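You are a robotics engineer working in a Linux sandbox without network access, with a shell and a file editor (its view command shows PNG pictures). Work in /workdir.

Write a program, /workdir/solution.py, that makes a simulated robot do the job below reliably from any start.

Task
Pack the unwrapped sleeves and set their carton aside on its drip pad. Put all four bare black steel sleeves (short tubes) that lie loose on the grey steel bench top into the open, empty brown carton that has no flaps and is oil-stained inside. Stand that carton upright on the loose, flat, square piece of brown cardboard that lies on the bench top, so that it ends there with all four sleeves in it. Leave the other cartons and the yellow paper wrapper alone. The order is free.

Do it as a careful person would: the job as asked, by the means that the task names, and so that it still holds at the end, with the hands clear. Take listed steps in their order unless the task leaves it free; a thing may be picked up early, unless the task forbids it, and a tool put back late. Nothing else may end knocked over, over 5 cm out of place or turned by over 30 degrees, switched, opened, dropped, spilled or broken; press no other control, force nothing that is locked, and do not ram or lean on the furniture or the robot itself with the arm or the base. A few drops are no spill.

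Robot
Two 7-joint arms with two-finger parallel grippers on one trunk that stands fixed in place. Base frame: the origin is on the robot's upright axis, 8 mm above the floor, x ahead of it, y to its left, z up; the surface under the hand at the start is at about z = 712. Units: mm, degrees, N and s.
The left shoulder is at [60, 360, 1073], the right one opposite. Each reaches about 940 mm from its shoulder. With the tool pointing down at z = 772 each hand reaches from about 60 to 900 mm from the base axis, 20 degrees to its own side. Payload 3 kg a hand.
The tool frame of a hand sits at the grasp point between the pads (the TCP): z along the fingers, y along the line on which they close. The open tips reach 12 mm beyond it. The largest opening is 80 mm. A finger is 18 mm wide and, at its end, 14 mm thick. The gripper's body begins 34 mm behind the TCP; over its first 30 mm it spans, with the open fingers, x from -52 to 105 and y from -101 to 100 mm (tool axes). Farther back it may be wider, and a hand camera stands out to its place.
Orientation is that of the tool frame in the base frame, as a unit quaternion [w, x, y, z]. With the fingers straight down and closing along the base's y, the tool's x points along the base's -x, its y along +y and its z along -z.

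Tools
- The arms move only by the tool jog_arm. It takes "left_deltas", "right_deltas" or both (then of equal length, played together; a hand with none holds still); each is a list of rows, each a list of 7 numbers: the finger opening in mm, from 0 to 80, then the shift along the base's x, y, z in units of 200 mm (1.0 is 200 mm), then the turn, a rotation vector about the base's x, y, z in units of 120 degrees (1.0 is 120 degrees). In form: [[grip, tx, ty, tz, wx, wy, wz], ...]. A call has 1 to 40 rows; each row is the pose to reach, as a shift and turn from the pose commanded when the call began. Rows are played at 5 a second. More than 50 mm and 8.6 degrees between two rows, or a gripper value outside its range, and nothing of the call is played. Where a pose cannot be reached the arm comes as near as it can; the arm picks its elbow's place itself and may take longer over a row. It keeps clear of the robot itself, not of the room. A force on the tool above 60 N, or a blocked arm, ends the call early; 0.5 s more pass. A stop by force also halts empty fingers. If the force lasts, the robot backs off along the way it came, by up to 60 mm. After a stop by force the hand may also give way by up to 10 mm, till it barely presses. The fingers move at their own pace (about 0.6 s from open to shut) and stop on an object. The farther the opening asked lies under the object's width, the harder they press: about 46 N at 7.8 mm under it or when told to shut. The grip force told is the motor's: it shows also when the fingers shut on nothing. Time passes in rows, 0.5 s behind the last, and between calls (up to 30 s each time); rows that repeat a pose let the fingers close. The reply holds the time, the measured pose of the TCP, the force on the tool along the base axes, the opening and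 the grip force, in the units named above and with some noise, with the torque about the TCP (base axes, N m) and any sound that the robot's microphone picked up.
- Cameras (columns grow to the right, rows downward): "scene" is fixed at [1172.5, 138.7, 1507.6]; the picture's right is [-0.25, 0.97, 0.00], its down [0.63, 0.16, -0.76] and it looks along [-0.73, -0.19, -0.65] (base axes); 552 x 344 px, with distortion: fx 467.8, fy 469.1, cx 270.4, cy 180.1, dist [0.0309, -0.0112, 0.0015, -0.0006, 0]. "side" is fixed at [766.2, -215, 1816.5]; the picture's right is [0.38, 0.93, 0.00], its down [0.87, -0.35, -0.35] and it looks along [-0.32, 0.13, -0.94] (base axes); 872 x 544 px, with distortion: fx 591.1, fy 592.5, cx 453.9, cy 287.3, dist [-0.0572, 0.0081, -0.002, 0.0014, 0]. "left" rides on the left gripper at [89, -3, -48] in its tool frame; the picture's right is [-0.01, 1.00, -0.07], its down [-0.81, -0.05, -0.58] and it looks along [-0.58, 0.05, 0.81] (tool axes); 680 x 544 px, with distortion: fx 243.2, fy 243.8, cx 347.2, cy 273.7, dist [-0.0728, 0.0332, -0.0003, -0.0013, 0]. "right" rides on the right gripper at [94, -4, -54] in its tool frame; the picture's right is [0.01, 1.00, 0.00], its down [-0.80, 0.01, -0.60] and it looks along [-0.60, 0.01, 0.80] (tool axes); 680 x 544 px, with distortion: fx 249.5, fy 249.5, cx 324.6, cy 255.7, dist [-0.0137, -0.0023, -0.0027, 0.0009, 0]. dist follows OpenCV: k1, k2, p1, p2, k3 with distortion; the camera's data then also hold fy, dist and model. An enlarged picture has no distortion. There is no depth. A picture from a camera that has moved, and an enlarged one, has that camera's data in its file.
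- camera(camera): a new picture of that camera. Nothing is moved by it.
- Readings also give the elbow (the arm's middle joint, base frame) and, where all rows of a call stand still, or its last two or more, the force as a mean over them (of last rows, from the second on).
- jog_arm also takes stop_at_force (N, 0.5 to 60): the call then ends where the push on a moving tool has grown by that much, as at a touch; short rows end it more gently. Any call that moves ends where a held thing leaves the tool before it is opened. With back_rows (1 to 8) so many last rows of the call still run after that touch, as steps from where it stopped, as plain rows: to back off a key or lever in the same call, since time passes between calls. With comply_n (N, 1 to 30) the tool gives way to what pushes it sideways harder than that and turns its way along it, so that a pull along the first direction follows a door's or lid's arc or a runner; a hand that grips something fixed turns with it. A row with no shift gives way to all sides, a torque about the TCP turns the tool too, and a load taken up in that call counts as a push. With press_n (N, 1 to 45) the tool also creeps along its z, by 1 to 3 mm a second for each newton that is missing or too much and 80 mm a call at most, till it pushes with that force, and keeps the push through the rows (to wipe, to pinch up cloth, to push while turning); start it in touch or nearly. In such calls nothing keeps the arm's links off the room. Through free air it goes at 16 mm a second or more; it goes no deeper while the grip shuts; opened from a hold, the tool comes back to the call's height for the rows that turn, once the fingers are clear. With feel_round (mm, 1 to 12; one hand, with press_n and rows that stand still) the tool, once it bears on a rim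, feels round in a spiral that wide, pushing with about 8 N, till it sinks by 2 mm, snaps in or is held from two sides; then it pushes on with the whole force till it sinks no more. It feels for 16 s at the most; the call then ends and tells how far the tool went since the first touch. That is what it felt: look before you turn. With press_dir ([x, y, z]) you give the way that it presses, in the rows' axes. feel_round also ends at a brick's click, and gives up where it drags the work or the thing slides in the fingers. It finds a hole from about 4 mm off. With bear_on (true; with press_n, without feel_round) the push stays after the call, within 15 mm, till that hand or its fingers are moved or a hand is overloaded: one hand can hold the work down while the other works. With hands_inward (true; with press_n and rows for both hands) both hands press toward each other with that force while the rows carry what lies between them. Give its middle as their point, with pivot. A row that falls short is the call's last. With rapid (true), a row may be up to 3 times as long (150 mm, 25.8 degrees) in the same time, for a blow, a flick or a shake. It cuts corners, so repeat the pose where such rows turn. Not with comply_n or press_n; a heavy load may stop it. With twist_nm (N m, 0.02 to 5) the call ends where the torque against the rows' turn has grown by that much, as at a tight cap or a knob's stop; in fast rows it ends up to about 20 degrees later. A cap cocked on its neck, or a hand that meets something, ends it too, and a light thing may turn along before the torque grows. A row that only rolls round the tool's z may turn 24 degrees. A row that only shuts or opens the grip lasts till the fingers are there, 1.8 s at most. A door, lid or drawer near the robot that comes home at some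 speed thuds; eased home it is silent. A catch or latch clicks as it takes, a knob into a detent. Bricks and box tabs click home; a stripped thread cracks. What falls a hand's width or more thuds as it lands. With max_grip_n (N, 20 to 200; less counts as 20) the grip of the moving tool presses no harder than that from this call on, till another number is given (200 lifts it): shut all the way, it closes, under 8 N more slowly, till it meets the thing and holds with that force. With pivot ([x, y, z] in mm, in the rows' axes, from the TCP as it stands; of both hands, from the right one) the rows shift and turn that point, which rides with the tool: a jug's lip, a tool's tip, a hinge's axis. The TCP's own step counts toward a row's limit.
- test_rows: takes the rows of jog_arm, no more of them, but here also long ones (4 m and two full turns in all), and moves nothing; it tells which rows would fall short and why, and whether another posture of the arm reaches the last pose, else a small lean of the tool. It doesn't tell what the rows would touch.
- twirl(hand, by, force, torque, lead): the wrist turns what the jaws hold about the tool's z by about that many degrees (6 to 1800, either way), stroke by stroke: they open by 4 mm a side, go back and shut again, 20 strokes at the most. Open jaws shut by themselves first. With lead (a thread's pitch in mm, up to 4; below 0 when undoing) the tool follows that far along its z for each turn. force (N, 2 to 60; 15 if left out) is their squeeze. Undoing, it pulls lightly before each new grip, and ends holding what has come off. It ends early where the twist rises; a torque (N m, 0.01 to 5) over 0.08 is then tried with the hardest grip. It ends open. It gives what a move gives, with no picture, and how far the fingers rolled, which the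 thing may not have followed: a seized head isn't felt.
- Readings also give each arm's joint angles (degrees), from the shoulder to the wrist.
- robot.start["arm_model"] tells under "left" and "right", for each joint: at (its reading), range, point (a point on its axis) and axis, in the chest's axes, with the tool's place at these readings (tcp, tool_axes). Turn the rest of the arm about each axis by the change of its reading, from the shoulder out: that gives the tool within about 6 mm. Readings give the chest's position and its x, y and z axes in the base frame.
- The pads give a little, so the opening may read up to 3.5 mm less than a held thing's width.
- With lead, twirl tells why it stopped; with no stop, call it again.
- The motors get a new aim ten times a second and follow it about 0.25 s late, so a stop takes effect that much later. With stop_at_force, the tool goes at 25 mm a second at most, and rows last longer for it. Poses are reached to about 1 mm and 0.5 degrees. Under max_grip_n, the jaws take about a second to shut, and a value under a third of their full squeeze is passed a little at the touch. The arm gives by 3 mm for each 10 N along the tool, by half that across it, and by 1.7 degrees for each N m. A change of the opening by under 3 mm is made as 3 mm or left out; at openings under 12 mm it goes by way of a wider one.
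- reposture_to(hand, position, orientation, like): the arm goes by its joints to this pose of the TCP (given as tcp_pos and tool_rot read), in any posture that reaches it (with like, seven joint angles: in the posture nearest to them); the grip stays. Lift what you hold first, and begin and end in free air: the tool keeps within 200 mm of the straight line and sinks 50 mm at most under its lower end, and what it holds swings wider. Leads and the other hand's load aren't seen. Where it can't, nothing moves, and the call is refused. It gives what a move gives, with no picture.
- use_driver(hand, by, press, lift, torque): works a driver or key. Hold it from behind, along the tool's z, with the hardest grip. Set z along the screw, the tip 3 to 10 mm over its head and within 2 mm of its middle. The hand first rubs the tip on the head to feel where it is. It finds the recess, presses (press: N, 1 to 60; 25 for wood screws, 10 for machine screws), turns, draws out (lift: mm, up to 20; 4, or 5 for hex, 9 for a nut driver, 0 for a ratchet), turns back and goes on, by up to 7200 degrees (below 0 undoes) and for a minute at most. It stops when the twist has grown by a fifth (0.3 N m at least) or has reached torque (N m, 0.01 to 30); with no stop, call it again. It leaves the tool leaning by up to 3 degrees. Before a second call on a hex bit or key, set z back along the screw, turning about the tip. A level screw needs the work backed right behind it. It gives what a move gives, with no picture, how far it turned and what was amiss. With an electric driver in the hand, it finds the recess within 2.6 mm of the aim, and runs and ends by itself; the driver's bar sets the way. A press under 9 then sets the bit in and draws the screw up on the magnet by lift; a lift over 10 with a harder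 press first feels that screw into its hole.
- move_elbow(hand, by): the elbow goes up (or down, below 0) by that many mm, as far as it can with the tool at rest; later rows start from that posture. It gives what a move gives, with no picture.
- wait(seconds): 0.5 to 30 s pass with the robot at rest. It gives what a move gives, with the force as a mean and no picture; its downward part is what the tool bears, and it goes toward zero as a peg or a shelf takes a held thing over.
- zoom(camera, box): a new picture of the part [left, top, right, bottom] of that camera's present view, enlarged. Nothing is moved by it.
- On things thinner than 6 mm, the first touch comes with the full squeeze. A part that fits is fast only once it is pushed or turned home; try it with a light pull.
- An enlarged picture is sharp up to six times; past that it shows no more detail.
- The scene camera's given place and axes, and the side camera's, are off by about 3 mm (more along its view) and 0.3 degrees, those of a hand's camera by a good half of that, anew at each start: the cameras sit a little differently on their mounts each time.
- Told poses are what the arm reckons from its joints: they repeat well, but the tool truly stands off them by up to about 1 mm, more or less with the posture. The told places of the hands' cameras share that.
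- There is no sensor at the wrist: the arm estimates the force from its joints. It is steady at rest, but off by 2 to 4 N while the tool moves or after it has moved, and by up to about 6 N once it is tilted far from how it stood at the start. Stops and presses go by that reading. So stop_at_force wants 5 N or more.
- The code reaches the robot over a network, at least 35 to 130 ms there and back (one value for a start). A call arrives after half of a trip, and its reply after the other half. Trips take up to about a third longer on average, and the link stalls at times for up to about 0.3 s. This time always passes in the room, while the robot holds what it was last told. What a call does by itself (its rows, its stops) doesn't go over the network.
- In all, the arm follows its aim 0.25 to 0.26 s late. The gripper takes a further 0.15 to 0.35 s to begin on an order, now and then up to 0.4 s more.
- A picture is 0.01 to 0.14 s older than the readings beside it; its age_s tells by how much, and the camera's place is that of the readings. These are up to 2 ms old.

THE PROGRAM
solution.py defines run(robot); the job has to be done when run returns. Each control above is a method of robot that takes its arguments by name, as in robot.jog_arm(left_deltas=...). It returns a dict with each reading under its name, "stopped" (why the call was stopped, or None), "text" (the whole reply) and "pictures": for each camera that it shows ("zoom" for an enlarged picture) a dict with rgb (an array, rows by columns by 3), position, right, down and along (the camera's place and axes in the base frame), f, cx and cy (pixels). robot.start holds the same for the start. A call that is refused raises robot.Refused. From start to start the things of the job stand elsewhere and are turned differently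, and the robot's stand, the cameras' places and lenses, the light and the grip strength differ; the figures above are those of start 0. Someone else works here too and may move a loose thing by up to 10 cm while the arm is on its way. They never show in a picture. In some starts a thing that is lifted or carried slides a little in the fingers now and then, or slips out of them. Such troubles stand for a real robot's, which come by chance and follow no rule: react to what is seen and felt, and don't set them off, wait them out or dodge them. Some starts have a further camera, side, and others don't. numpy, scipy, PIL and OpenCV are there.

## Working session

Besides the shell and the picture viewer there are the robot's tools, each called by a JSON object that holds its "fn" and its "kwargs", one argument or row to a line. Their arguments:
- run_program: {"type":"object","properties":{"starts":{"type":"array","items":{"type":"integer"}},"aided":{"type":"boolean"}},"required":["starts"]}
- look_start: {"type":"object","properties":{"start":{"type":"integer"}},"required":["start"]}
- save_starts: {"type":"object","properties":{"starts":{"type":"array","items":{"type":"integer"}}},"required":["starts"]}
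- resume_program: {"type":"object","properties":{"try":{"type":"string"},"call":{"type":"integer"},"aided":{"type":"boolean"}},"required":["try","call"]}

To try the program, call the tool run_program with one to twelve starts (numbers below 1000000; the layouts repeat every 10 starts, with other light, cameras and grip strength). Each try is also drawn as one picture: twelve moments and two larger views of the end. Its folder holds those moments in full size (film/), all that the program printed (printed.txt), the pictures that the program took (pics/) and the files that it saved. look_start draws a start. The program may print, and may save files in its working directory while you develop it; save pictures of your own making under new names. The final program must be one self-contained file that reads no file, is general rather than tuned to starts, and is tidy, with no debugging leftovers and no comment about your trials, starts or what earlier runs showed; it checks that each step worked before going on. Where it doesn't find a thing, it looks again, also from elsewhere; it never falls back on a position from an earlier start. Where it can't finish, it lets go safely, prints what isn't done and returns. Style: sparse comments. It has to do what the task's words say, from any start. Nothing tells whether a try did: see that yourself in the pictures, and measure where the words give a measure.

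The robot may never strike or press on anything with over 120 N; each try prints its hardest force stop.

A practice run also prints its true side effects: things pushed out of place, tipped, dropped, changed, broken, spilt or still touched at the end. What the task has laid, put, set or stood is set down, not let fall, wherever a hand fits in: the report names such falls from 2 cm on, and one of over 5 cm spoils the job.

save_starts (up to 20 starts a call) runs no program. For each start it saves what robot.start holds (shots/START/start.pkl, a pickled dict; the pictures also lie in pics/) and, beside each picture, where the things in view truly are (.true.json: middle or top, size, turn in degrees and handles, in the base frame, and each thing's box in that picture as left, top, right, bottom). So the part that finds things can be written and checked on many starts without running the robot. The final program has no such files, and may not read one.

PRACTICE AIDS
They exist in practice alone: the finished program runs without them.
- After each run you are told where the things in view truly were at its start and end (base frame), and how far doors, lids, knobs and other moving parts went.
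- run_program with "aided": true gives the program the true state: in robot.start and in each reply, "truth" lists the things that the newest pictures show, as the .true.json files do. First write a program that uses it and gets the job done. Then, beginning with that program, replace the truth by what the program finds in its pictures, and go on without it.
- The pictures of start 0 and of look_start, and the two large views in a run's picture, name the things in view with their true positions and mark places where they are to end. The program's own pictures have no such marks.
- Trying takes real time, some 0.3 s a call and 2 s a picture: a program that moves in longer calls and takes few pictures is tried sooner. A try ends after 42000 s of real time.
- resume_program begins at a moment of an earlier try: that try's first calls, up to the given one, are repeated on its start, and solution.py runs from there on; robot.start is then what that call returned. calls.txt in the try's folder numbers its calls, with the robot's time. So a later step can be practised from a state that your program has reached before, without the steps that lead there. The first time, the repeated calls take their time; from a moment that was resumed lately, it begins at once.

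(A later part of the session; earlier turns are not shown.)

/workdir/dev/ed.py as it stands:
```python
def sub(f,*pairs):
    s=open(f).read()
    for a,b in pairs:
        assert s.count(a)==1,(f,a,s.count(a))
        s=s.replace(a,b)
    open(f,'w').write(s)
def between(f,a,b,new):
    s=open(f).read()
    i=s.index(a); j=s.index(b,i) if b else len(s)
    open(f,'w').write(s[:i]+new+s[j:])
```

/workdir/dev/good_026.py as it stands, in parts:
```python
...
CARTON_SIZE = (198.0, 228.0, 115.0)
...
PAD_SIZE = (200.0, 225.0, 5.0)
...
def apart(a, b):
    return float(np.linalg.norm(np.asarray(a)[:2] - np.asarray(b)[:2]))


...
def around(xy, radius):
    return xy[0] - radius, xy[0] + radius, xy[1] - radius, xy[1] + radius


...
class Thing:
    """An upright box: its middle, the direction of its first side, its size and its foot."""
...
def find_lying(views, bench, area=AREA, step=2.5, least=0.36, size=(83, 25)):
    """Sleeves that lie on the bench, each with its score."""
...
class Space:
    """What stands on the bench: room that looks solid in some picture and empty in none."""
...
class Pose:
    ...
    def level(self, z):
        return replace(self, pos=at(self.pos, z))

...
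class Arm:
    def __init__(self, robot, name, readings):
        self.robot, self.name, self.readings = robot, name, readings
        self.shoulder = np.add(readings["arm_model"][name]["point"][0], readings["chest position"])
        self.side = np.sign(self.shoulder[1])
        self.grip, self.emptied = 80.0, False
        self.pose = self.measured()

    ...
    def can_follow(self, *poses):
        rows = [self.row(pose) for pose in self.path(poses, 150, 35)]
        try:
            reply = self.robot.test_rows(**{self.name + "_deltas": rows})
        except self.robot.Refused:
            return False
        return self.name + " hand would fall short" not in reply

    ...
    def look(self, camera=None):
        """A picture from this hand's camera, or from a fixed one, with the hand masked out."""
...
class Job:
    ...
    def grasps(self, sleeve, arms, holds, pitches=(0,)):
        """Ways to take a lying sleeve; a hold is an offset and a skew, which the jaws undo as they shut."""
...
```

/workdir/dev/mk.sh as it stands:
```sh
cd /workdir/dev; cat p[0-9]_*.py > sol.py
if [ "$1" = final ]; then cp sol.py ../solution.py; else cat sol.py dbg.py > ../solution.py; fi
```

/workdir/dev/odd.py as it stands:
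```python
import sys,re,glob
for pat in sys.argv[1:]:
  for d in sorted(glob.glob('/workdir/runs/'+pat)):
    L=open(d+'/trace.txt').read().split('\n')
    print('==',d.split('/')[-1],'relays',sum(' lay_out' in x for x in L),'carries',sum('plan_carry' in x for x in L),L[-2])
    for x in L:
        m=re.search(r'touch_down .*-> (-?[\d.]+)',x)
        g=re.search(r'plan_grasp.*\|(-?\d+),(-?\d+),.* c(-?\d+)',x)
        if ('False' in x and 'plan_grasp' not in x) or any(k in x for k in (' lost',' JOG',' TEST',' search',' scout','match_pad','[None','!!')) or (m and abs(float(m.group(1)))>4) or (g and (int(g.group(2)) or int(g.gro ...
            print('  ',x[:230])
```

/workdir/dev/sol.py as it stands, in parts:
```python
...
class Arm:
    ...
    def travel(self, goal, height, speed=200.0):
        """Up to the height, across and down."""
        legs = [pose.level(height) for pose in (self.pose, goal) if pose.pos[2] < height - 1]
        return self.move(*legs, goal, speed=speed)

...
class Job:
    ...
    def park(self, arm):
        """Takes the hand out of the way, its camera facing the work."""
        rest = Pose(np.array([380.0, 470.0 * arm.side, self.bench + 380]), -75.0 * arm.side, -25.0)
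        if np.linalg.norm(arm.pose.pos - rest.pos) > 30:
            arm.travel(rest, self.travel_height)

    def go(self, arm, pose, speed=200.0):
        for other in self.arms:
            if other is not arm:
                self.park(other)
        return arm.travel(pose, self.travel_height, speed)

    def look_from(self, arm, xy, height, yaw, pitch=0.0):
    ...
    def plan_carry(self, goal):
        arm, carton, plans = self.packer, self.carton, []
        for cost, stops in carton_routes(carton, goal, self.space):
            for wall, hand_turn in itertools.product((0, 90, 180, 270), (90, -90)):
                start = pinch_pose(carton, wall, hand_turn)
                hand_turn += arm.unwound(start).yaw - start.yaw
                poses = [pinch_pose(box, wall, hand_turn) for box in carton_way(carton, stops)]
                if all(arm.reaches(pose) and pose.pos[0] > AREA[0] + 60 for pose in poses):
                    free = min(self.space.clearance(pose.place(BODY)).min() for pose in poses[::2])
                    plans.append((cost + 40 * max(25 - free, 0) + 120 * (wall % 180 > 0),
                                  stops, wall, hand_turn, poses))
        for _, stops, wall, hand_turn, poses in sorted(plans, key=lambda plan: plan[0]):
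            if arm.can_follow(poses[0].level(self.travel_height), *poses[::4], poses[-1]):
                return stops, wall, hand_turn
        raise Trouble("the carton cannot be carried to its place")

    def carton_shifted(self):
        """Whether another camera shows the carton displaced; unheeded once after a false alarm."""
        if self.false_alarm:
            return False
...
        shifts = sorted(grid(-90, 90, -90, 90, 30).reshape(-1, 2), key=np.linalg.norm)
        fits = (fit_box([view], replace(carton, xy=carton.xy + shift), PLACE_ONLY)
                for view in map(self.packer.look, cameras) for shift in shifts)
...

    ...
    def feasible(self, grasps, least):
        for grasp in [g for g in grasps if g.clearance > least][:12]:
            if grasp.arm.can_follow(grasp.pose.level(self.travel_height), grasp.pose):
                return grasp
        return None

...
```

{"fn": "run_program", "kwargs": {
  "starts": [120,121,112,103,114,124,125,126,107,109],
  "aided": true
}}

```text
start 120: the program ran to its end; ended at 359 s after 161 calls; force stops 0; side effects: none; picture: runs/028_start120/film.png
truly, at the start (base frame, mm): steel sleeve middle [446.0, 319.0, 724.0], turned 2.0 degrees; empty carton middle [558.0, -23.0, 769.0], turned -178.0 degrees; steel sleeve middle [345.0, 112.0, 724.0], turned -6.0 degrees; steel sleeve middle [644.0, 166.0, 724.0], turned -92.0 degrees; steel sleeve middle [542.0, 164.0, 724.0], turned -53.0 degrees; cardboard pad middle [543.0, -351.0, 714.0], turned 178.0 degrees; flapped carton near flap middle [746.0, -25.0, 805.0], turned to 186.0 degrees (shut 0.0, open 186.0); flapped carton right flap middle [894.0, -144.0, 819.0], turned to 178.0 degrees (shut 0.0, open 178.0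); crumpled plastic bag middle [902.0, -42.0, 834.0]
truly, at the end (base frame, mm): steel sleeve middle [562.0, -301.0, 735.0], turned -118.0 degrees; empty carton middle [543.0, -347.0, 774.0], turned -93.0 degrees; steel sleeve middle [527.0, -395.0, 735.0], turned 67.0 degrees; steel sleeve middle [503.0, -319.0, 735.0], turned -47.0 degrees; steel sleeve middle [582.0, -374.0, 735.0], turned 132.0 degrees; cardboard pad middle [542.0, -349.0, 714.0], turned 177.0 degrees
truly, parts that move: flapped carton near flap turns from 0 (shut) to 186 (open) degrees: 186 at the start, 186 to 186 on the way, 186 at the end; flapped carton right flap turns from 0 (shut) to 178 (open) degrees: 178 at the start, 178 to 178 on the way, 178 at the end; flapped carton left flap turns from 0 (shut) to 130 (open) degrees: 130 at the start, 130 to 130 on the way, 130 at the end
Done: the carton stands on its pad with all four sleeves in it.

start 121: the program ran to its end; ended at 434 s after 195 calls; force stops 0; side effects: none; picture: runs/028_start121/film.png
truly, at the start (base frame, mm): steel sleeve middle [580.0, 196.0, 739.0], turned 1.0 degrees; empty carton middle [592.0, -12.0, 785.0], turned 112.0 degrees; steel sleeve middle [458.0, 370.0, 739.0], turned -123.0 degrees; steel sleeve middle [726.0, 361.0, 739.0], turned 147.0 degrees; steel sleeve middle [570.0, 431.0, 739.0], turned -175.0 degrees; cardboard pad middle [690.0, -348.0, 730.0], turned 176.0 degrees; flapped carton near flap middle [825.0, 0.0, 821.0], turned to 186.0 degrees (shut 0.0, open 186.0)
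truly, at the end (base frame, mm): steel sleeve middle [640.0, -337.0, 750.0], turned 137.0 degrees; empty carton middle [686.0, -350.0, 790.0], turned 86.0 degrees; steel sleeve middle [739.0, -333.0, 750.0], turned -143.0 degrees; steel sleeve middle [700.0, -401.0, 750.0], turned -68.0 degrees; steel sleeve middle [687.0, -300.0, 750.0], turned 82.0 degrees; cardboard pad middle [689.0, -350.0, 730.0], turned 176.0 degrees
truly, parts that move: flapped carton near flap turns from 0 (shut) to 186 (open) degrees: 186 at the start, 186 to 186 on the way, 186 at the end; flapped carton left flap turns from 0 (shut) to 130 (open) degrees: 130 at the start, 130 to 130 on the way, 130 at the end; flapped carton right flap turns from 0 (shut) to 178 (open) degrees: 178 at the start, 178 to 178 on the way, 178 at the end
Done: the carton stands on its pad with all four sleeves in it.

start 112: the program ran to its end; ended at 390 s after 179 calls; force stops 0; side effects: none; picture: runs/028_start112/film.png
truly, at the start (base frame, mm): steel sleeve middle [571.0, 101.0, 733.0], turned 95.0 degrees; empty carton middle [533.0, -107.0, 779.0], turned -4.0 degrees; steel sleeve middle [657.0, 370.0, 733.0], turned 23.0 degrees; steel sleeve middle [667.0, 142.0, 733.0], turned -172.0 degrees; steel sleeve middle [571.0, 290.0, 733.0], turned -169.0 degrees; cardboard pad middle [482.0, -372.0, 724.0], turned -114.0 degrees; flapped carton near flap middle [801.0, -67.0, 815.0], turned to 186.0 degrees (shut 0.0, open 186.0); flapped carton right flap middle [943.0, -192.0, 828.0], turned to 178.0 degrees (shut 0.0, open 178.0); crumpled plastic bag middle [956.0, -91.0, 843.0]
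truly, at the end (base frame, mm): steel sleeve middle [487.0, -420.0, 744.0], turned -70.0 degrees; empty carton middle [483.0, -371.0, 784.0], turned -24.0 degrees; steel sleeve middle [528.0, -387.0, 744.0], turned 156.0 degrees; steel sleeve middle [481.0, -320.0, 744.0], turned 110.0 degrees; steel sleeve middle [437.0, -365.0, 744.0], turned 177.0 degrees; cardboard pad middle [484.0, -373.0, 724.0], turned -114.0 degrees
truly, parts that move: flapped carton near flap turns from 0 (shut) to 186 (open) degrees: 186 at the start, 186 to 186 on the way, 186 at the end; flapped carton right flap turns from 0 (shut) to 178 (open) degrees: 178 at the start, 178 to 178 on the way, 178 at the end; flapped carton left flap turns from 0 (shut) to 130 (open) degrees: 130 at the start, 130 to 130 on the way, 130 at the end
Done: the carton stands on its pad with all four sleeves in it.

start 103: the program ran to its end; ended at 362 s after 163 calls; force stops 0; side effects: none; picture: runs/028_start103/film.png
truly, at the start (base frame, mm): steel sleeve middle [386.0, 306.0, 732.0], turned -166.0 degrees; empty carton middle [408.0, -39.0, 777.0], turned 93.0 degrees; steel sleeve middle [508.0, 398.0, 732.0], turned 105.0 degrees; steel sleeve middle [550.0, 125.0, 732.0], turned 104.0 degrees; steel sleeve middle [586.0, 325.0, 732.0], turned 131.0 degrees; cardboard pad middle [409.0, -395.0, 722.0], turned 34.0 degrees; flapped carton near flap middle [744.0, -31.0, 814.0], turned to 186.0 degrees (shut 0.0, open 186.0); flapped carton right flap middle [882.0, -161.0, 827.0], turned to 178.0 degrees (shut 0.0, open 178.0)
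truly, at the end (base frame, mm): steel sleeve middle [446.0, -359.0, 743.0], turned -106.0 degrees; empty carton middle [410.0, -395.0, 782.0], turned 123.0 degrees; steel sleeve middle [358.0, -401.0, 743.0], turned 174.0 degrees; steel sleeve middle [418.0, -442.0, 743.0], turned -81.0 degrees; steel sleeve middle [388.0, -353.0, 743.0], turned 144.0 degrees; cardboard pad middle [409.0, -395.0, 722.0], turned 34.0 degrees
truly, parts that move: flapped carton near flap turns from 0 (shut) to 186 (open) degrees: 186 at the start, 186 to 186 on the way, 186 at the end; flapped carton right flap turns from 0 (shut) to 178 (open) degrees: 178 at the start, 178 to 178 on the way, 178 at the end; flapped carton left flap turns from 0 (shut) to 130 (open) degrees: 130 at the start, 130 to 130 on the way, 130 at the end
Done: the carton stands on its pad with all four sleeves in it.

start 114: the program ran to its end; ended at 377 s after 169 calls; force stops 0; side effects: none; picture: runs/028_start114/film.png
truly, at the start (base frame, mm): steel sleeve middle [615.0, 131.0, 727.0], turned 135.0 degrees; empty carton middle [427.0, -66.0, 772.0], turned -103.0 degrees; steel sleeve middle [309.0, 278.0, 727.0], turned -94.0 degrees; steel sleeve middle [463.0, 398.0, 727.0], turned -26.0 degrees; steel sleeve middle [526.0, 476.0, 727.0], turned -114.0 degrees; cardboard pad middle [519.0, -369.0, 717.0], turned 97.0 degrees; flapped carton near flap middle [742.0, 26.0, 809.0], turned to 186.0 degrees (shut 0.0, open 186.0); flapped carton right flap middle [896.0, -84.0, 822.0], turned to 178.0 degrees (shut 0.0, open 178.0); crumpled plastic bag middle [898.0, 19.0, 837.0]; flapped carton left flap middle [888.0, 131.0, 844.0], turned to 130.0 degrees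 (shut 0.0, open 130.0); flapped carton middle [892.0, 32.0, 765.0], turned -88.0 degrees
truly, at the end (base frame, mm): steel sleeve middle [540.0, -411.0, 738.0], turned 134.0 degrees; empty carton middle [525.0, -365.0, 777.0], turned -175.0 degrees; steel sleeve middle [578.0, -364.0, 738.0], turned -170.0 degrees; steel sleeve middle [510.0, -319.0, 738.0], turned -45.0 degrees; steel sleeve middle [474.0, -363.0, 738.0], turned 6.0 degrees; cardboard pad middle [520.0, -369.0, 717.0], turned 96.0 degrees
truly, parts that move: flapped carton near flap turns from 0 (shut) to 186 (open) degrees: 186 at the start, 186 to 186 on the way, 186 at the end; flapped carton right flap turns from 0 (shut) to 178 (open) degrees: 178 at the start, 178 to 178 on the way, 178 at the end; flapped carton left flap turns from 0 (shut) to 130 (open) degrees: 130 at the start, 130 to 130 on the way, 130 at the end; lined carton right flap turns from 0 (shut) to 256 (open) degrees: 256 at the start, 256 to 256 on the way, 256 at the end
Done: the carton stands on its pad with all four sleeves in it.

start 124: the program ran to its end; ended at 376 s after 166 calls; force stops 0; side effects: none; picture: runs/028_start124/film.png
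truly, at the start (base frame, mm): steel sleeve middle [615.0, 131.0, 727.0], turned 135.0 degrees; empty carton middle [427.0, -66.0, 772.0], turned -103.0 degrees; steel sleeve middle [309.0, 278.0, 727.0], turned -94.0 degrees; steel sleeve middle [463.0, 398.0, 727.0], turned -26.0 degrees; steel sleeve middle [526.0, 476.0, 727.0], turned -114.0 degrees; cardboard pad middle [519.0, -369.0, 717.0], turned 97.0 degrees; flapped carton near flap middle [742.0, 26.0, 809.0], turned to 186.0 degrees (shut 0.0, open 186.0); flapped carton right flap middle [896.0, -84.0, 822.0], turned to 178.0 degrees (shut 0.0, open 178.0)
truly, at the end (base frame, mm): steel sleeve middle [537.0, -413.0, 738.0], turned 137.0 degrees; empty carton middle [520.0, -367.0, 777.0], turned -173.0 degrees; steel sleeve middle [471.0, -353.0, 738.0], turned -18.0 degrees; steel sleeve middle [539.0, -317.0, 738.0], turned -123.0 degrees; steel sleeve middle [571.0, -367.0, 738.0], turned -173.0 degrees; cardboard pad middle [517.0, -367.0, 717.0], turned 97.0 degrees
truly, parts that move: flapped carton near flap turns from 0 (shut) to 186 (open) degrees: 186 at the start, 186 to 186 on the way, 186 at the end; flapped carton right flap turns from 0 (shut) to 178 (open) degrees: 178 at the start, 178 to 178 on the way, 178 at the end; flapped carton left flap turns from 0 (shut) to 130 (open) degrees: 130 at the start, 130 to 130 on the way, 130 at the end
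Done: the carton stands on its pad with all four sleeves in it.

start 125: the program ran to its end; ended at 312 s after 143 calls; force stops 0; side effects: none; picture: runs/028_start125/film.png
truly, at the start (base frame, mm): steel sleeve middle [399.0, -128.0, 722.0], turned 89.0 degrees; empty carton middle [598.0, -148.0, 768.0], turned -18.0 degrees; steel sleeve middle [540.0, 370.0, 722.0], turned -149.0 degrees; steel sleeve middle [554.0, 241.0, 722.0], turned -84.0 degrees; steel sleeve middle [654.0, 85.0, 722.0], turned 148.0 degrees; cardboard pad middle [583.0, -419.0, 713.0], turned 164.0 degrees; flapped carton near flap middle [789.0, -130.0, 804.0], turned to 186.0 degrees (shut 0.0, open 186.0)
truly, at the end (base frame, mm): steel sleeve middle [622.0, -455.0, 734.0], turned -57.0 degrees; empty carton middle [582.0, -421.0, 773.0], turned 73.0 degrees; steel sleeve middle [603.0, -372.0, 733.0], turned -106.0 degrees; steel sleeve middle [541.0, -382.0, 734.0], turned -57.0 degrees; steel sleeve middle [561.0, -469.0, 734.0], turned 73.0 degrees; cardboard pad middle [584.0, -418.0, 713.0], turned 163.0 degrees
truly, parts that move: flapped carton near flap turns from 0 (shut) to 186 (open) degrees: 186 at the start, 186 to 186 on the way, 186 at the end; flapped carton left flap turns from 0 (shut) to 130 (open) degrees: 130 at the start, 130 to 130 on the way, 130 at the end; flapped carton right flap turns from 0 (shut) to 178 (open) degrees: 178 at the start, 178 to 178 on the way, 178 at the end
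Done: the carton stands on its pad with all four sleeves in it.

start 126: the program ran to its end; ended at 407 s after 185 calls; force stops 0; side effects: none; picture: runs/028_start126/film.png
truly, at the start (base frame, mm): steel sleeve middle [404.0, 179.0, 736.0], turned -170.0 degrees; empty carton middle [558.0, -43.0, 781.0], turned -49.0 degrees; steel sleeve middle [701.0, 361.0, 736.0], turned 125.0 degrees; steel sleeve middle [650.0, 240.0, 736.0], turned 145.0 degrees; steel sleeve middle [530.0, 476.0, 736.0], turned -96.0 degrees; cardboard pad middle [598.0, -367.0, 726.0], turned 26.0 degrees; flapped carton near flap middle [801.0, 8.0, 817.0], turned to 186.0 degrees (shut 0.0, open 186.0); flapped carton right flap middle [952.0, -107.0, 830.0], turned to 178.0 degrees (shut 0.0, open 178.0)
truly, at the end (base frame, mm): steel sleeve middle [606.0, -421.0, 747.0], turned -89.0 degrees; empty carton middle [599.0, -368.0, 786.0], turned -64.0 degrees; steel sleeve middle [637.0, -338.0, 746.0], turned 66.0 degrees; steel sleeve middle [548.0, -373.0, 747.0], turned 166.0 degrees; steel sleeve middle [580.0, -320.0, 746.0], turned -63.0 degrees; cardboard pad middle [598.0, -367.0, 726.0], turned 26.0 degrees
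truly, parts that move: flapped carton near flap turns from 0 (shut) to 186 (open) degrees: 186 at the start, 186 to 186 on the way, 186 at the end; flapped carton right flap turns from 0 (shut) to 178 (open) degrees: 178 at the start, 178 to 178 on the way, 178 at the end; flapped carton left flap turns from 0 (shut) to 130 (open) degrees: 130 at the start, 130 to 130 on the way, 130 at the end
Done: the carton stands on its pad with all four sleeves in it.

start 107: the program ran to its end; ended at 409 s after 183 calls; force stops 0; side effects: none; picture: runs/028_start107/film.png
truly, at the start (base frame, mm): steel sleeve middle [375.0, 369.0, 727.0], turned 97.0 degrees; empty carton middle [512.0, -47.0, 773.0], turned 156.0 degrees; steel sleeve middle [628.0, 287.0, 727.0], turned 21.0 degrees; steel sleeve middle [355.0, 181.0, 727.0], turned -161.0 degrees; steel sleeve middle [639.0, 378.0, 727.0], turned -40.0 degrees; cardboard pad middle [493.0, -372.0, 718.0], turned -31.0 degrees; flapped carton near flap middle [770.0, 28.0, 809.0], turned to 186.0 degrees (shut 0.0, open 186.0)
truly, at the end (base frame, mm): steel sleeve middle [441.0, -366.0, 738.0], turned -171.0 degrees; empty carton middle [492.0, -371.0, 778.0], turned -121.0 degrees; steel sleeve middle [500.0, -322.0, 738.0], turned 85.0 degrees; steel sleeve middle [539.0, -377.0, 738.0], turned -171.0 degrees; steel sleeve middle [477.0, -418.0, 738.0], turned 80.0 degrees; cardboard pad middle [493.0, -371.0, 718.0], turned -31.0 degrees
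truly, parts that move: flapped carton near flap turns from 0 (shut) to 186 (open) degrees: 186 at the start, 186 to 186 on the way, 186 at the end; flapped carton left flap turns from 0 (shut) to 130 (open) degrees: 130 at the start, 130 to 130 on the way, 130 at the end; flapped carton right flap turns from 0 (shut) to 178 (open) degrees: 178 at the start, 178 to 178 on the way, 178 at the end
Done: the carton stands on its pad with all four sleeves in it.

start 109: the program ran to its end; ended at 311 s after 143 calls; force stops 0; side effects: none; picture: runs/028_start109/film.png
truly, at the start (base frame, mm): steel sleeve middle [469.0, 193.0, 741.0], turned 71.0 degrees; empty carton middle [606.0, -186.0, 786.0], turned -5.0 degrees; steel sleeve middle [447.0, 313.0, 741.0], turned 11.0 degrees; steel sleeve middle [693.0, 272.0, 741.0], turned -2.0 degrees; steel sleeve middle [617.0, -4.0, 741.0], turned 138.0 degrees; cardboard pad middle [484.0, -468.0, 731.0], turned -165.0 degrees; flapped carton near flap middle [796.0, -101.0, 822.0], turned to 186.0 degrees (shut 0.0, open 186.0)
truly, at the end (base frame, mm): steel sleeve middle [500.0, -519.0, 752.0], turned -50.0 degrees; empty carton middle [487.0, -469.0, 791.0], turned -75.0 degrees; steel sleeve middle [472.0, -418.0, 752.0], turned 132.0 degrees; steel sleeve middle [530.0, -445.0, 752.0], turned -124.0 degrees; steel sleeve middle [439.0, -501.0, 752.0], turned 55.0 degrees; cardboard pad middle [484.0, -468.0, 731.0], turned -165.0 degrees
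truly, parts that move: flapped carton near flap turns from 0 (shut) to 186 (open) degrees: 186 at the start, 186 to 186 on the way, 186 at the end; flapped carton left flap turns from 0 (shut) to 130 (open) degrees: 130 at the start, 130 to 130 on the way, 130 at the end; flapped carton right flap turns from 0 (shut) to 178 (open) degrees: 178 at the start, 178 to 178 on the way, 178 at the end
Done: the carton stands on its pad with all four sleeves in it.
```

```bash
cd /workdir/dev && sh mk.sh final; python3 odd.py '028_*' | grep -v "carton_shifted  -> False" | cut -c1-240; echo; for d in ../runs/028_*; do echo "== $d"; grep "carton_shifted\|<genexpr>" $d/trace.txt | cut -c1-110; done
```

```text
== 028_start103 relays 2 carries 1 cpu 49
== 028_start107 relays 3 carries 1 cpu 52
   305 scout [ <639,376,140 z718>] -> None 
   305 plan_grasp  -> G(l P(639,376,732|-56,46,0) d0 o56 c24) 
== 028_start109 relays 1 carries 1 cpu 44
   151 touch_down [r 754.60] -> 5.00 
== 028_start112 relays 3 carries 1 cpu 52
== 028_start114 relays 2 carries 1 cpu 56
   288 scout [ <528,476,68 z717>] -> None 
   288 plan_grasp  -> G(l P(519,453,730|-112,20,0) d-25 o50 c29) 
== 028_start120 relays 2 carries 1 cpu 46
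== 028_start121 relays 3 carries 2 cpu 55
   161 scout [ <727,359,148 z728>] -> None 
   161 plan_grasp  -> G(l P(727,359,744|-62,46,0) d0 o64 c26) 
== 028_start124 relays 2 carries 1 cpu 47
   130    JOG c55 ['travel', 'go']  ['right hand out of reach, approached as far as the arm can: row 20 (row 20: the arm would meet the other arm; short by 23.0 mm and 4.0 degrees)']
   283 scout [ <525,474,66 z717>] -> None 
   283    TEST left hand would fall short: row 6, 7, 8 (row 6: joint 7 at its end (1 is at the shoulder); short by 4.0 mm and 47.0 degrees; another posture of the arm reaches the last pose)
   283 plan_grasp  -> G(l P(515,451,731|-114,20,0) d-25 o50 c37) 
== 028_start125 relays 1 carries 1 cpu 42
== 028_start126 relays 3 carries 1 cpu 51
   232 scout [ <702,360,124 z726>] -> None 
   232 plan_grasp  -> G(l P(716,339,740|-56,34,0) d-25 o50 c30) 

== ../runs/028_start103
41   pic7 c19 r <genexpr>
41 carton_shifted  -> False 
48   pic8 c22 r <genexpr> e(409,-42,777,93,t0)
48 carton_shifted  -> False 
== ../runs/028_start107
42   pic7 c19 r <genexpr>
42 carton_shifted  -> False 
48   pic8 c22 r <genexpr> e(512,-46,773,156,t0)
48 carton_shifted  -> False 
== ../runs/028_start109
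38   pic7 c19 r <genexpr>
38 carton_shifted  -> False 
45   pic8 c22 r <genexpr> e(609,-186,786,-4,t0)
45 carton_shifted  -> False 
== ../runs/028_start112
38   pic7 c19 r <genexpr>
38 carton_shifted  -> False 
45   pic8 c22 r <genexpr> e(535,-107,779,-4,t0)
45 carton_shifted  -> False 
== ../runs/028_start114
40   pic7 c19 r <genexpr>
40 carton_shifted  -> False 
46   pic8 c22 r <genexpr> e(428,-67,772,-103,t0)
46 carton_shifted  -> False 
== ../runs/028_start120
38   pic7 c19 r <genexpr>
38 carton_shifted  -> False 
45   pic8 c22 r <genexpr> e(560,-23,770,-178,t0)
45 carton_shifted  -> False 
== ../runs/028_start121
39   pic7 c19 r <genexpr> e(532,4,785,112,t0)
39 carton_shifted  -> True 
58   pic11 c29 r <genexpr>
58 carton_shifted  -> False 
64   pic12 c32 r <genexpr> e(511,11,785,112,t0)
64 carton_shifted  -> False 
== ../runs/028_start124
39   pic7 c19 r <genexpr>
39 carton_shifted  -> False 
46   pic8 c22 r <genexpr> e(427,-64,773,-104,t0)
46 carton_shifted  -> False 
== ../runs/028_start125
40   pic7 c19 r <genexpr>
40 carton_shifted  -> False 
46   pic8 c22 r <genexpr> e(598,-149,768,-18,t0)
46 carton_shifted  -> False 
== ../runs/028_start126
39   pic7 c19 r <genexpr>
39 carton_shifted  -> False 
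46   pic8 c22 r <genexpr> e(557,-42,781,-49,t0)
46 carton_shifted  -> False 
```

```bash
cd /workdir && grep -n -B4 -A8 "would meet" runs/028_start124/trace.txt | cut -c1-200; echo; grep -l "other arm" runs/*/trace.txt | tr '\n' ' '; echo; grep -h "TEST" runs/0[12]*/trace.txt | sed -E 's/[0-9.]+//g; s/row[ ,]*//g' | cut -c1-110 | sort | uniq -c | sort -rn | head; sed -n 52,75p runs/026_start120/calls.txt | tr '\n' ';'
```

```text
40-123 refit_carton  -> True <520,-369,7 z722>
41-123 find_packed  -> [<537,-415,138 z728>] 
42-123 pack  -> True 
43-123 choose_slot  -> S(P(486,-362,834|162,0,0) d18) 
44:130    JOG c55 ['travel', 'go']  ['right hand out of reach, approached as far as the arm can: row 20 (row 20: the arm would meet the other arm; short by 23.0 mm and 4.0 degrees)']
45-130   pic15 c56 r examine
46-130 find_lying  -> [[0.83 <312,278,86 z717>] [0.67 <458,384,156 z717>]] 
47-130 examine [ <312,278,86 z717> S(P(486,-362,834|162,0,0) d18)] -> True 
48-130 plan_grasp  -> G(r P(311,261,729|86,0,0) d18 o50 c138) 
49-137   pic16 c60 r pick
50-137 find_lying  -> [[0.82 <312,278,88 z717>]] 
51-143 touch_down [r 728.80] -> -1.40 
52-146 pick  -> True 

runs/009_start59/trace.txt runs/011_start60/trace.txt runs/016_start70/trace.txt runs/017_start83/trace.txt runs/018_start90/trace.txt runs/028_start124/trace.txt 
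      4     TEST right hand would fall short: (: the arm would meet the other arm; short by  mm and  degrees; no clear
      4     TEST left hand would fall short: (: the arm would meet the other arm; short by  mm and  degrees; another p
      2     TEST left hand would fall short: (: the arm would meet the other arm; short by  mm and  degrees; no clear 
      2     TEST left hand would fall short: (: joint ,  at its end ( is at the shoulder); short by  mm and  degrees; 
      1     TEST right hand would fall short: (: joint ,  at its end ( is at the shoulder); short by  mm and  degrees;
      1     TEST right hand would fall short: (: joint  at its end ( is at the shoulder); short by  mm and  degrees; a
      1     TEST left hand would fall short: (: joint  at its end ( is at the shoulder); short by  mm and  degrees; an
52 115.1 s jog_arm;53 116.2 s jog_arm;54 116.3 s camera;55 122.5 s jog_arm;56 122.6 s camera;57 125.5 s test_rows;58 125.5 s test_rows;59 125.6 s test_rows;60 125.6 s test_rows;61 125.7 s test_rows;62 125.7 s test_rows;63 125.8 s test_rows;64 125.8 s test_rows;65 125.9 s test_rows;66 125.9 s test_rows;67 126.0 s test_rows;68 126.0 s test_rows;69 130.6 s jog_arm;70 133.7 s jog_arm;71 133.8 s camera;72 141.8 s jog_arm;73 141.8 s camera;74 142.6 s test_rows;75 146.3 s jog_arm;
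```

View /workdir/runs/028_start124/film.png

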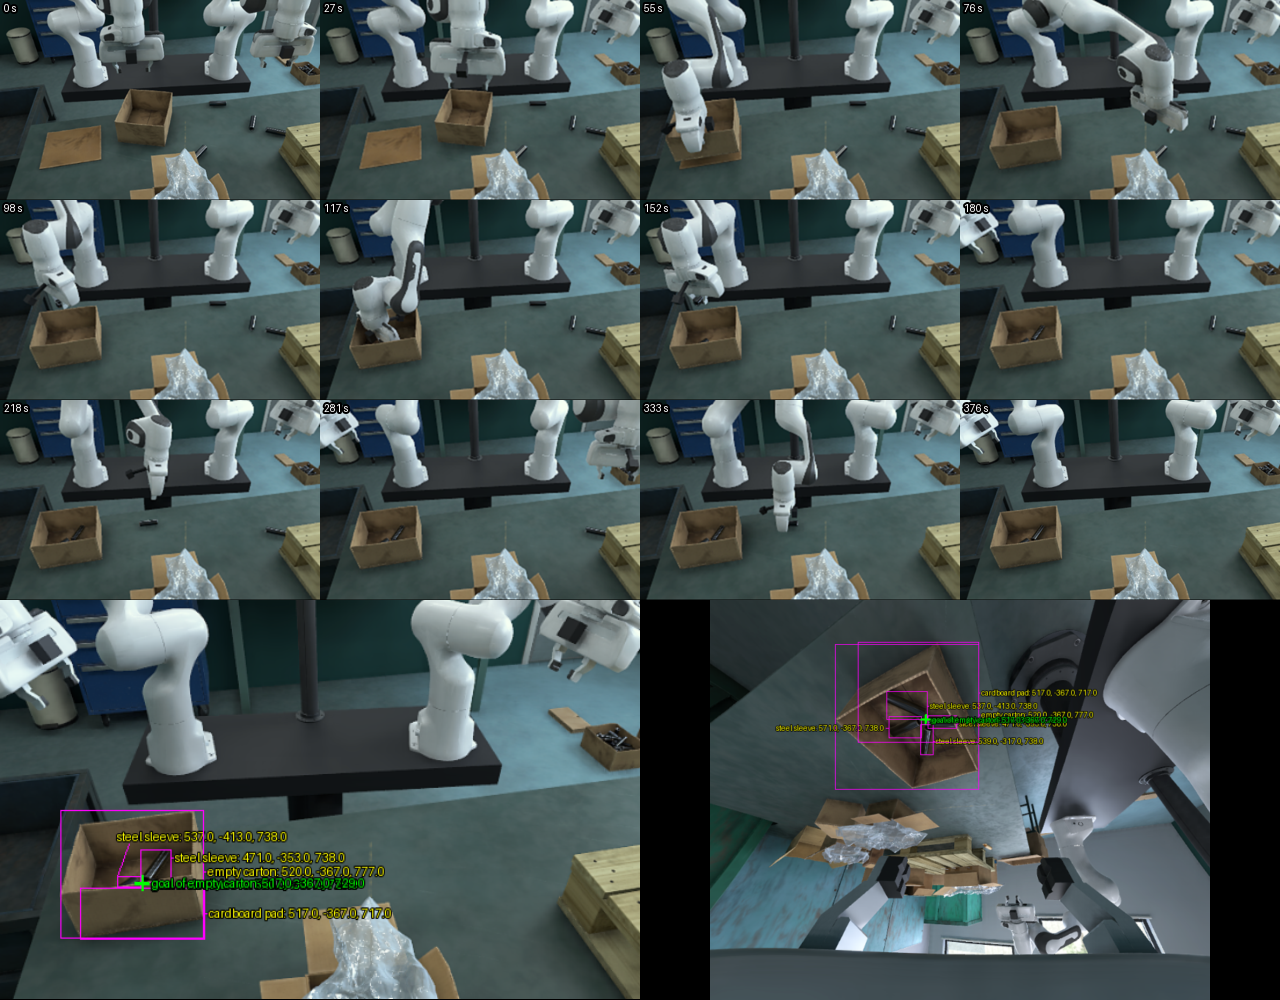

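```bash
cd /workdir && cat > solution.py <<'E'
E
cat dev/good_026.py > solution.py && cat >> solution.py <<'E'

def run(robot):
    import pickle
    st = dict(robot.start)
    st.setdefault("arm_model", {n: {"point": [[60, s * 360, 0]]} for n, s in (("left", 1), ("right", -1))})
    r = robot.wait(seconds=0.5); st.update(r); print(r["text"][:900])
    class R:
        start = st; Refused = robot.Refused
        def __getattr__(s, n):
            def call(**k):
                try: x = getattr(robot, n)(**k)
                except robot.Refused as e:
                    print("REFUSED", e); raise
                if n == "test_rows": print("T", x["text"][:200])
                return x
            return call
    job = Job(R()); job.bench = 711.5
    job.carton = Thing(np.array([544., -347]), -93, CARTON_SIZE, 716.5); job.pad = replace(job.carton, size=PAD_SIZE)
    job.space = Space(job.bench); job.packer = job.arms[1]
    job.space.clearance = lambda p: np.full(p.shape[:-1], 100.0)
    found = list(find_lying([job.packer.look()], job.bench, around(job.packer.pose.pos, 220), 1.0))
    print([(round(m, 2), s.xy, s.yaw) for m, s in found])
    s = min((s for _, s in found), key=lambda s: apart(s.xy, job.packer.pose.pos))
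    gs = job.grasps(s, job.arms, [(0, 0), (12, 0), (-12, 0)])
    for g in gs[:14]:
        print(g.arm.name, g.pose.pos.round(), round(g.pose.yaw)); g.arm.can_follow(g.pose.level(job.travel_height), g.pose)
E
```

```text
(no output)
```

{"fn": "resume_program", "kwargs": {
  "try": "026_start120",
  "call": 56
}}

```text
start 120: the program ran to its end; ended at 127 s after 14 calls; force stops 0; side effects: none; picture: runs/029_start120/film.png
truly, at the start (base frame, mm): steel sleeve middle [446.0, 319.0, 724.0], turned 2.0 degrees; empty carton middle [558.0, -23.0, 769.0], turned -178.0 degrees; steel sleeve middle [345.0, 112.0, 724.0], turned -6.0 degrees; steel sleeve middle [644.0, 166.0, 724.0], turned -92.0 degrees; steel sleeve middle [542.0, 164.0, 724.0], turned -53.0 degrees; cardboard pad middle [543.0, -351.0, 714.0], turned 178.0 degrees; flapped carton near flap middle [746.0, -25.0, 805.0], turned to 186.0 degrees (shut 0.0, open 186.0); flapped carton right flap middle [894.0, -144.0, 819.0], turned to 178.0 degrees (shut 0.0, open 178.0); crumpled plastic bag middle [902.0, -42.0, 834.0]
truly, at the end (base frame, mm): steel sleeve middle [446.0, 319.0, 724.0], turned 2.0 degrees; empty carton middle [544.0, -347.0, 774.0], turned -93.0 degrees; steel sleeve middle [345.0, 112.0, 724.0], turned -6.0 degrees; steel sleeve middle [644.0, 166.0, 724.0], turned -92.0 degrees; steel sleeve middle [505.0, -319.0, 735.0], turned -48.0 degrees; cardboard pad middle [543.0, -349.0, 714.0], turned 177.0 degrees; flapped carton near flap middle [746.0, -25.0, 805.0], turned to 186.0 degrees (shut 0.0, open 186.0); flapped carton left flap middle [899.0, 72.0, 840.0], turned to 130.0 degrees (shut 0.0, open 130.0); crumpled plastic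 bag middle [902.0, -42.0, 834.0]; flapped carton middle [896.0, -28.0, 762.0], turned -91.0 degrees; flapped carton right flap middle [894.0, -144.0, 819.0], turned to 178.0 degrees (shut 0.0, open 178.0)
truly, parts that move: flapped carton near flap turns from 0 (shut) to 186 (open) degrees: 186 at the start, 186 to 186 on the way, 186 at the end; flapped carton right flap turns from 0 (shut) to 178 (open) degrees: 178 at the start, 178 to 178 on the way, 178 at the end; flapped carton left flap turns from 0 (shut) to 130 (open) degrees: 130 at the start, 130 to 130 on the way, 130 at the end
t pose from here; it does with the tool turned by
left [645. 169. 724.] -92
T left hand would fall short: row 2, 3, 4, 5 (row 2: the arm would meet the other arm; short by 11.0 mm and 2.0 degrees; no clear posture reaches the last pose from here; it does with the tool turned by
left [646. 181. 724.] 88
T left hand would fall short: row 2, 3, 4, 5 (row 2: the arm would meet the other arm; short by 6.0 mm and 1.0 degrees; no clear posture reaches the last pose from here; it does with the tool turned by 
left [646. 181. 724.] -92
T left hand would fall short: row 3, 4, 5 (row 3: the arm would meet the other arm; short by 124.0 mm and 27.0 degrees; no clear posture reaches the last pose from here; it does with the tool turned by 
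left [645. 157. 724.] 88
T left hand would fall short: row 2, 3, 4, 5 (row 2: the arm would meet the other arm; short by 48.0 mm and 9.0 degrees; no clear posture reaches the last pose from here)
left [645. 157. 724.] -92
T left hand would fall short: row 3, 4, 5 (row 3: the arm would meet the other arm; short by 145.0 mm and 30.0 degrees; no clear posture reaches the last pose from here; it does with the tool turned by 
left [645. 169. 724.] 88
T left hand would fall short: row 2, 3, 4, 5 (row 2: the arm would meet the other arm; short by 33.0 mm and 7.0 degrees; no clear posture reaches the last pose from here; it does with the tool turned by
left [645. 169. 724.] -92
T left hand would fall short: row 2, 3, 4, 5 (row 2: the arm would meet the other arm; short by 11.0 mm and 2.0 degrees; no clear posture reaches the last pose from here; it does with the tool turned by
left [646. 181. 724.] 88
T left hand would fall short: row 2, 3, 4, 5 (row 2: the arm would meet the other arm; short by 6.0 mm and 1.0 degrees; no clear posture reaches the last pose from here; it does with the tool turned by 
left [646. 181. 724.] -92
T left hand would fall short: row 3, 4, 5 (row 3: the arm would meet the other arm; short by 124.0 mm and 27.0 degrees; no clear posture reaches the last pose from here; it does with the tool turned by 
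left [645. 157. 724.] 88
T left hand would fall short: row 2, 3, 4, 5 (row 2: the arm would meet the other arm; short by 48.0 mm and 9.0 degrees; no clear posture reaches the last pose from here)
left [645. 157. 724.] -92
T left hand would fall short: row 3, 4, 5 (row 3: the arm would meet the other arm; short by 145.0 mm and 30.0 degrees; no clear posture reaches the last pose from here; it does with the tool turned by
```

```bash
cd /workdir/dev && python3 - <<'E'
from ed import sub
sub('p6_job.py',
('470.0 * arm.side','530.0 * arm.side'),
('''    def go(self, arm, pose, speed=200.0):
        for other in self.arms:
            if other is not arm:
                self.park(other)
        return arm.travel(pose, self.travel_height, speed)
''','''    def other(self, arm):
        return next(other for other in self.arms if other is not arm)

    def can_go(self, arm, *poses):
        self.park(self.other(arm))
        return arm.can_follow(poses[0].level(self.travel_height), *poses)

    def go(self, arm, pose, speed=200.0):
        self.park(self.other(arm))
        return arm.travel(pose, self.travel_height, speed)
'''),
('if arm.can_follow(poses[0].level(self.travel_height), *poses[::4], poses[-1]):','if self.can_go(arm, *poses[::4], poses[-1]):'),
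('if grasp.arm.can_follow(grasp.pose.level(self.travel_height), grasp.pose):','if self.can_go(grasp.arm, grasp.pose):'),
('''carton, cameras = self.carton, [a.name for a in self.arms if a is not self.packer] + ["scene"]''','''carton, cameras = self.carton, (self.other(self.packer).name, "scene")'''))
E
sh mk.sh; diff good_026.py sol.py
```

```text
662c662
<         """A picture from this hand's camera, or from a fixed one, with the hand masked out."""
---
>         """A picture from this hand's camera, or from another one, with this hand masked out."""
815c815,816
<         rest = Pose(np.array([380.0, 470.0 * arm.side, self.bench + 380]), 0.0)
---
>         """Takes the hand out of the way, its camera facing the work."""
>         rest = Pose(np.array([380.0, 530.0 * arm.side, self.bench + 380]), -75.0 * arm.side, -25.0)
818a820,826
>     def other(self, arm):
>         return next(other for other in self.arms if other is not arm)
> 
>     def can_go(self, arm, *poses):
>         self.park(self.other(arm))
>         return arm.can_follow(poses[0].level(self.travel_height), *poses)
> 
820,822c828
<         for other in self.arms:
<             if other is not arm:
<                 self.park(other)
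---
>         self.park(self.other(arm))
983c989
<             if arm.can_follow(poses[0].level(self.travel_height), *poses[::4], poses[-1]):
---
>             if self.can_go(arm, *poses[::4], poses[-1]):
988c994
<         """Whether the fixed camera shows the carton displaced; unheeded once after a false alarm."""
---
>         """Whether another camera shows the carton displaced; unheeded once after a false alarm."""
991c997
<         carton, view = self.carton, self.packer.look("scene")
---
>         carton, cameras = self.carton, (self.other(self.packer).name, "scene")
993,994c999,1001
<         fits = (fit_box([view], replace(carton, xy=carton.xy + shift), PLACE_ONLY) for shift in shifts)
<         return apart(next(filter(None, fits), carton).xy, carton.xy) > 22
---
>         fits = (fit_box([view], replace(carton, xy=carton.xy + shift), PLACE_ONLY)
>                 for view in map(self.packer.look, cameras) for shift in shifts)
>         return apart(next(filter(None, fits), carton).xy, carton.xy) > 16
1122c1129
<             if grasp.arm.can_follow(grasp.pose.level(self.travel_height), grasp.pose):
---
>             if self.can_go(grasp.arm, grasp.pose):
```

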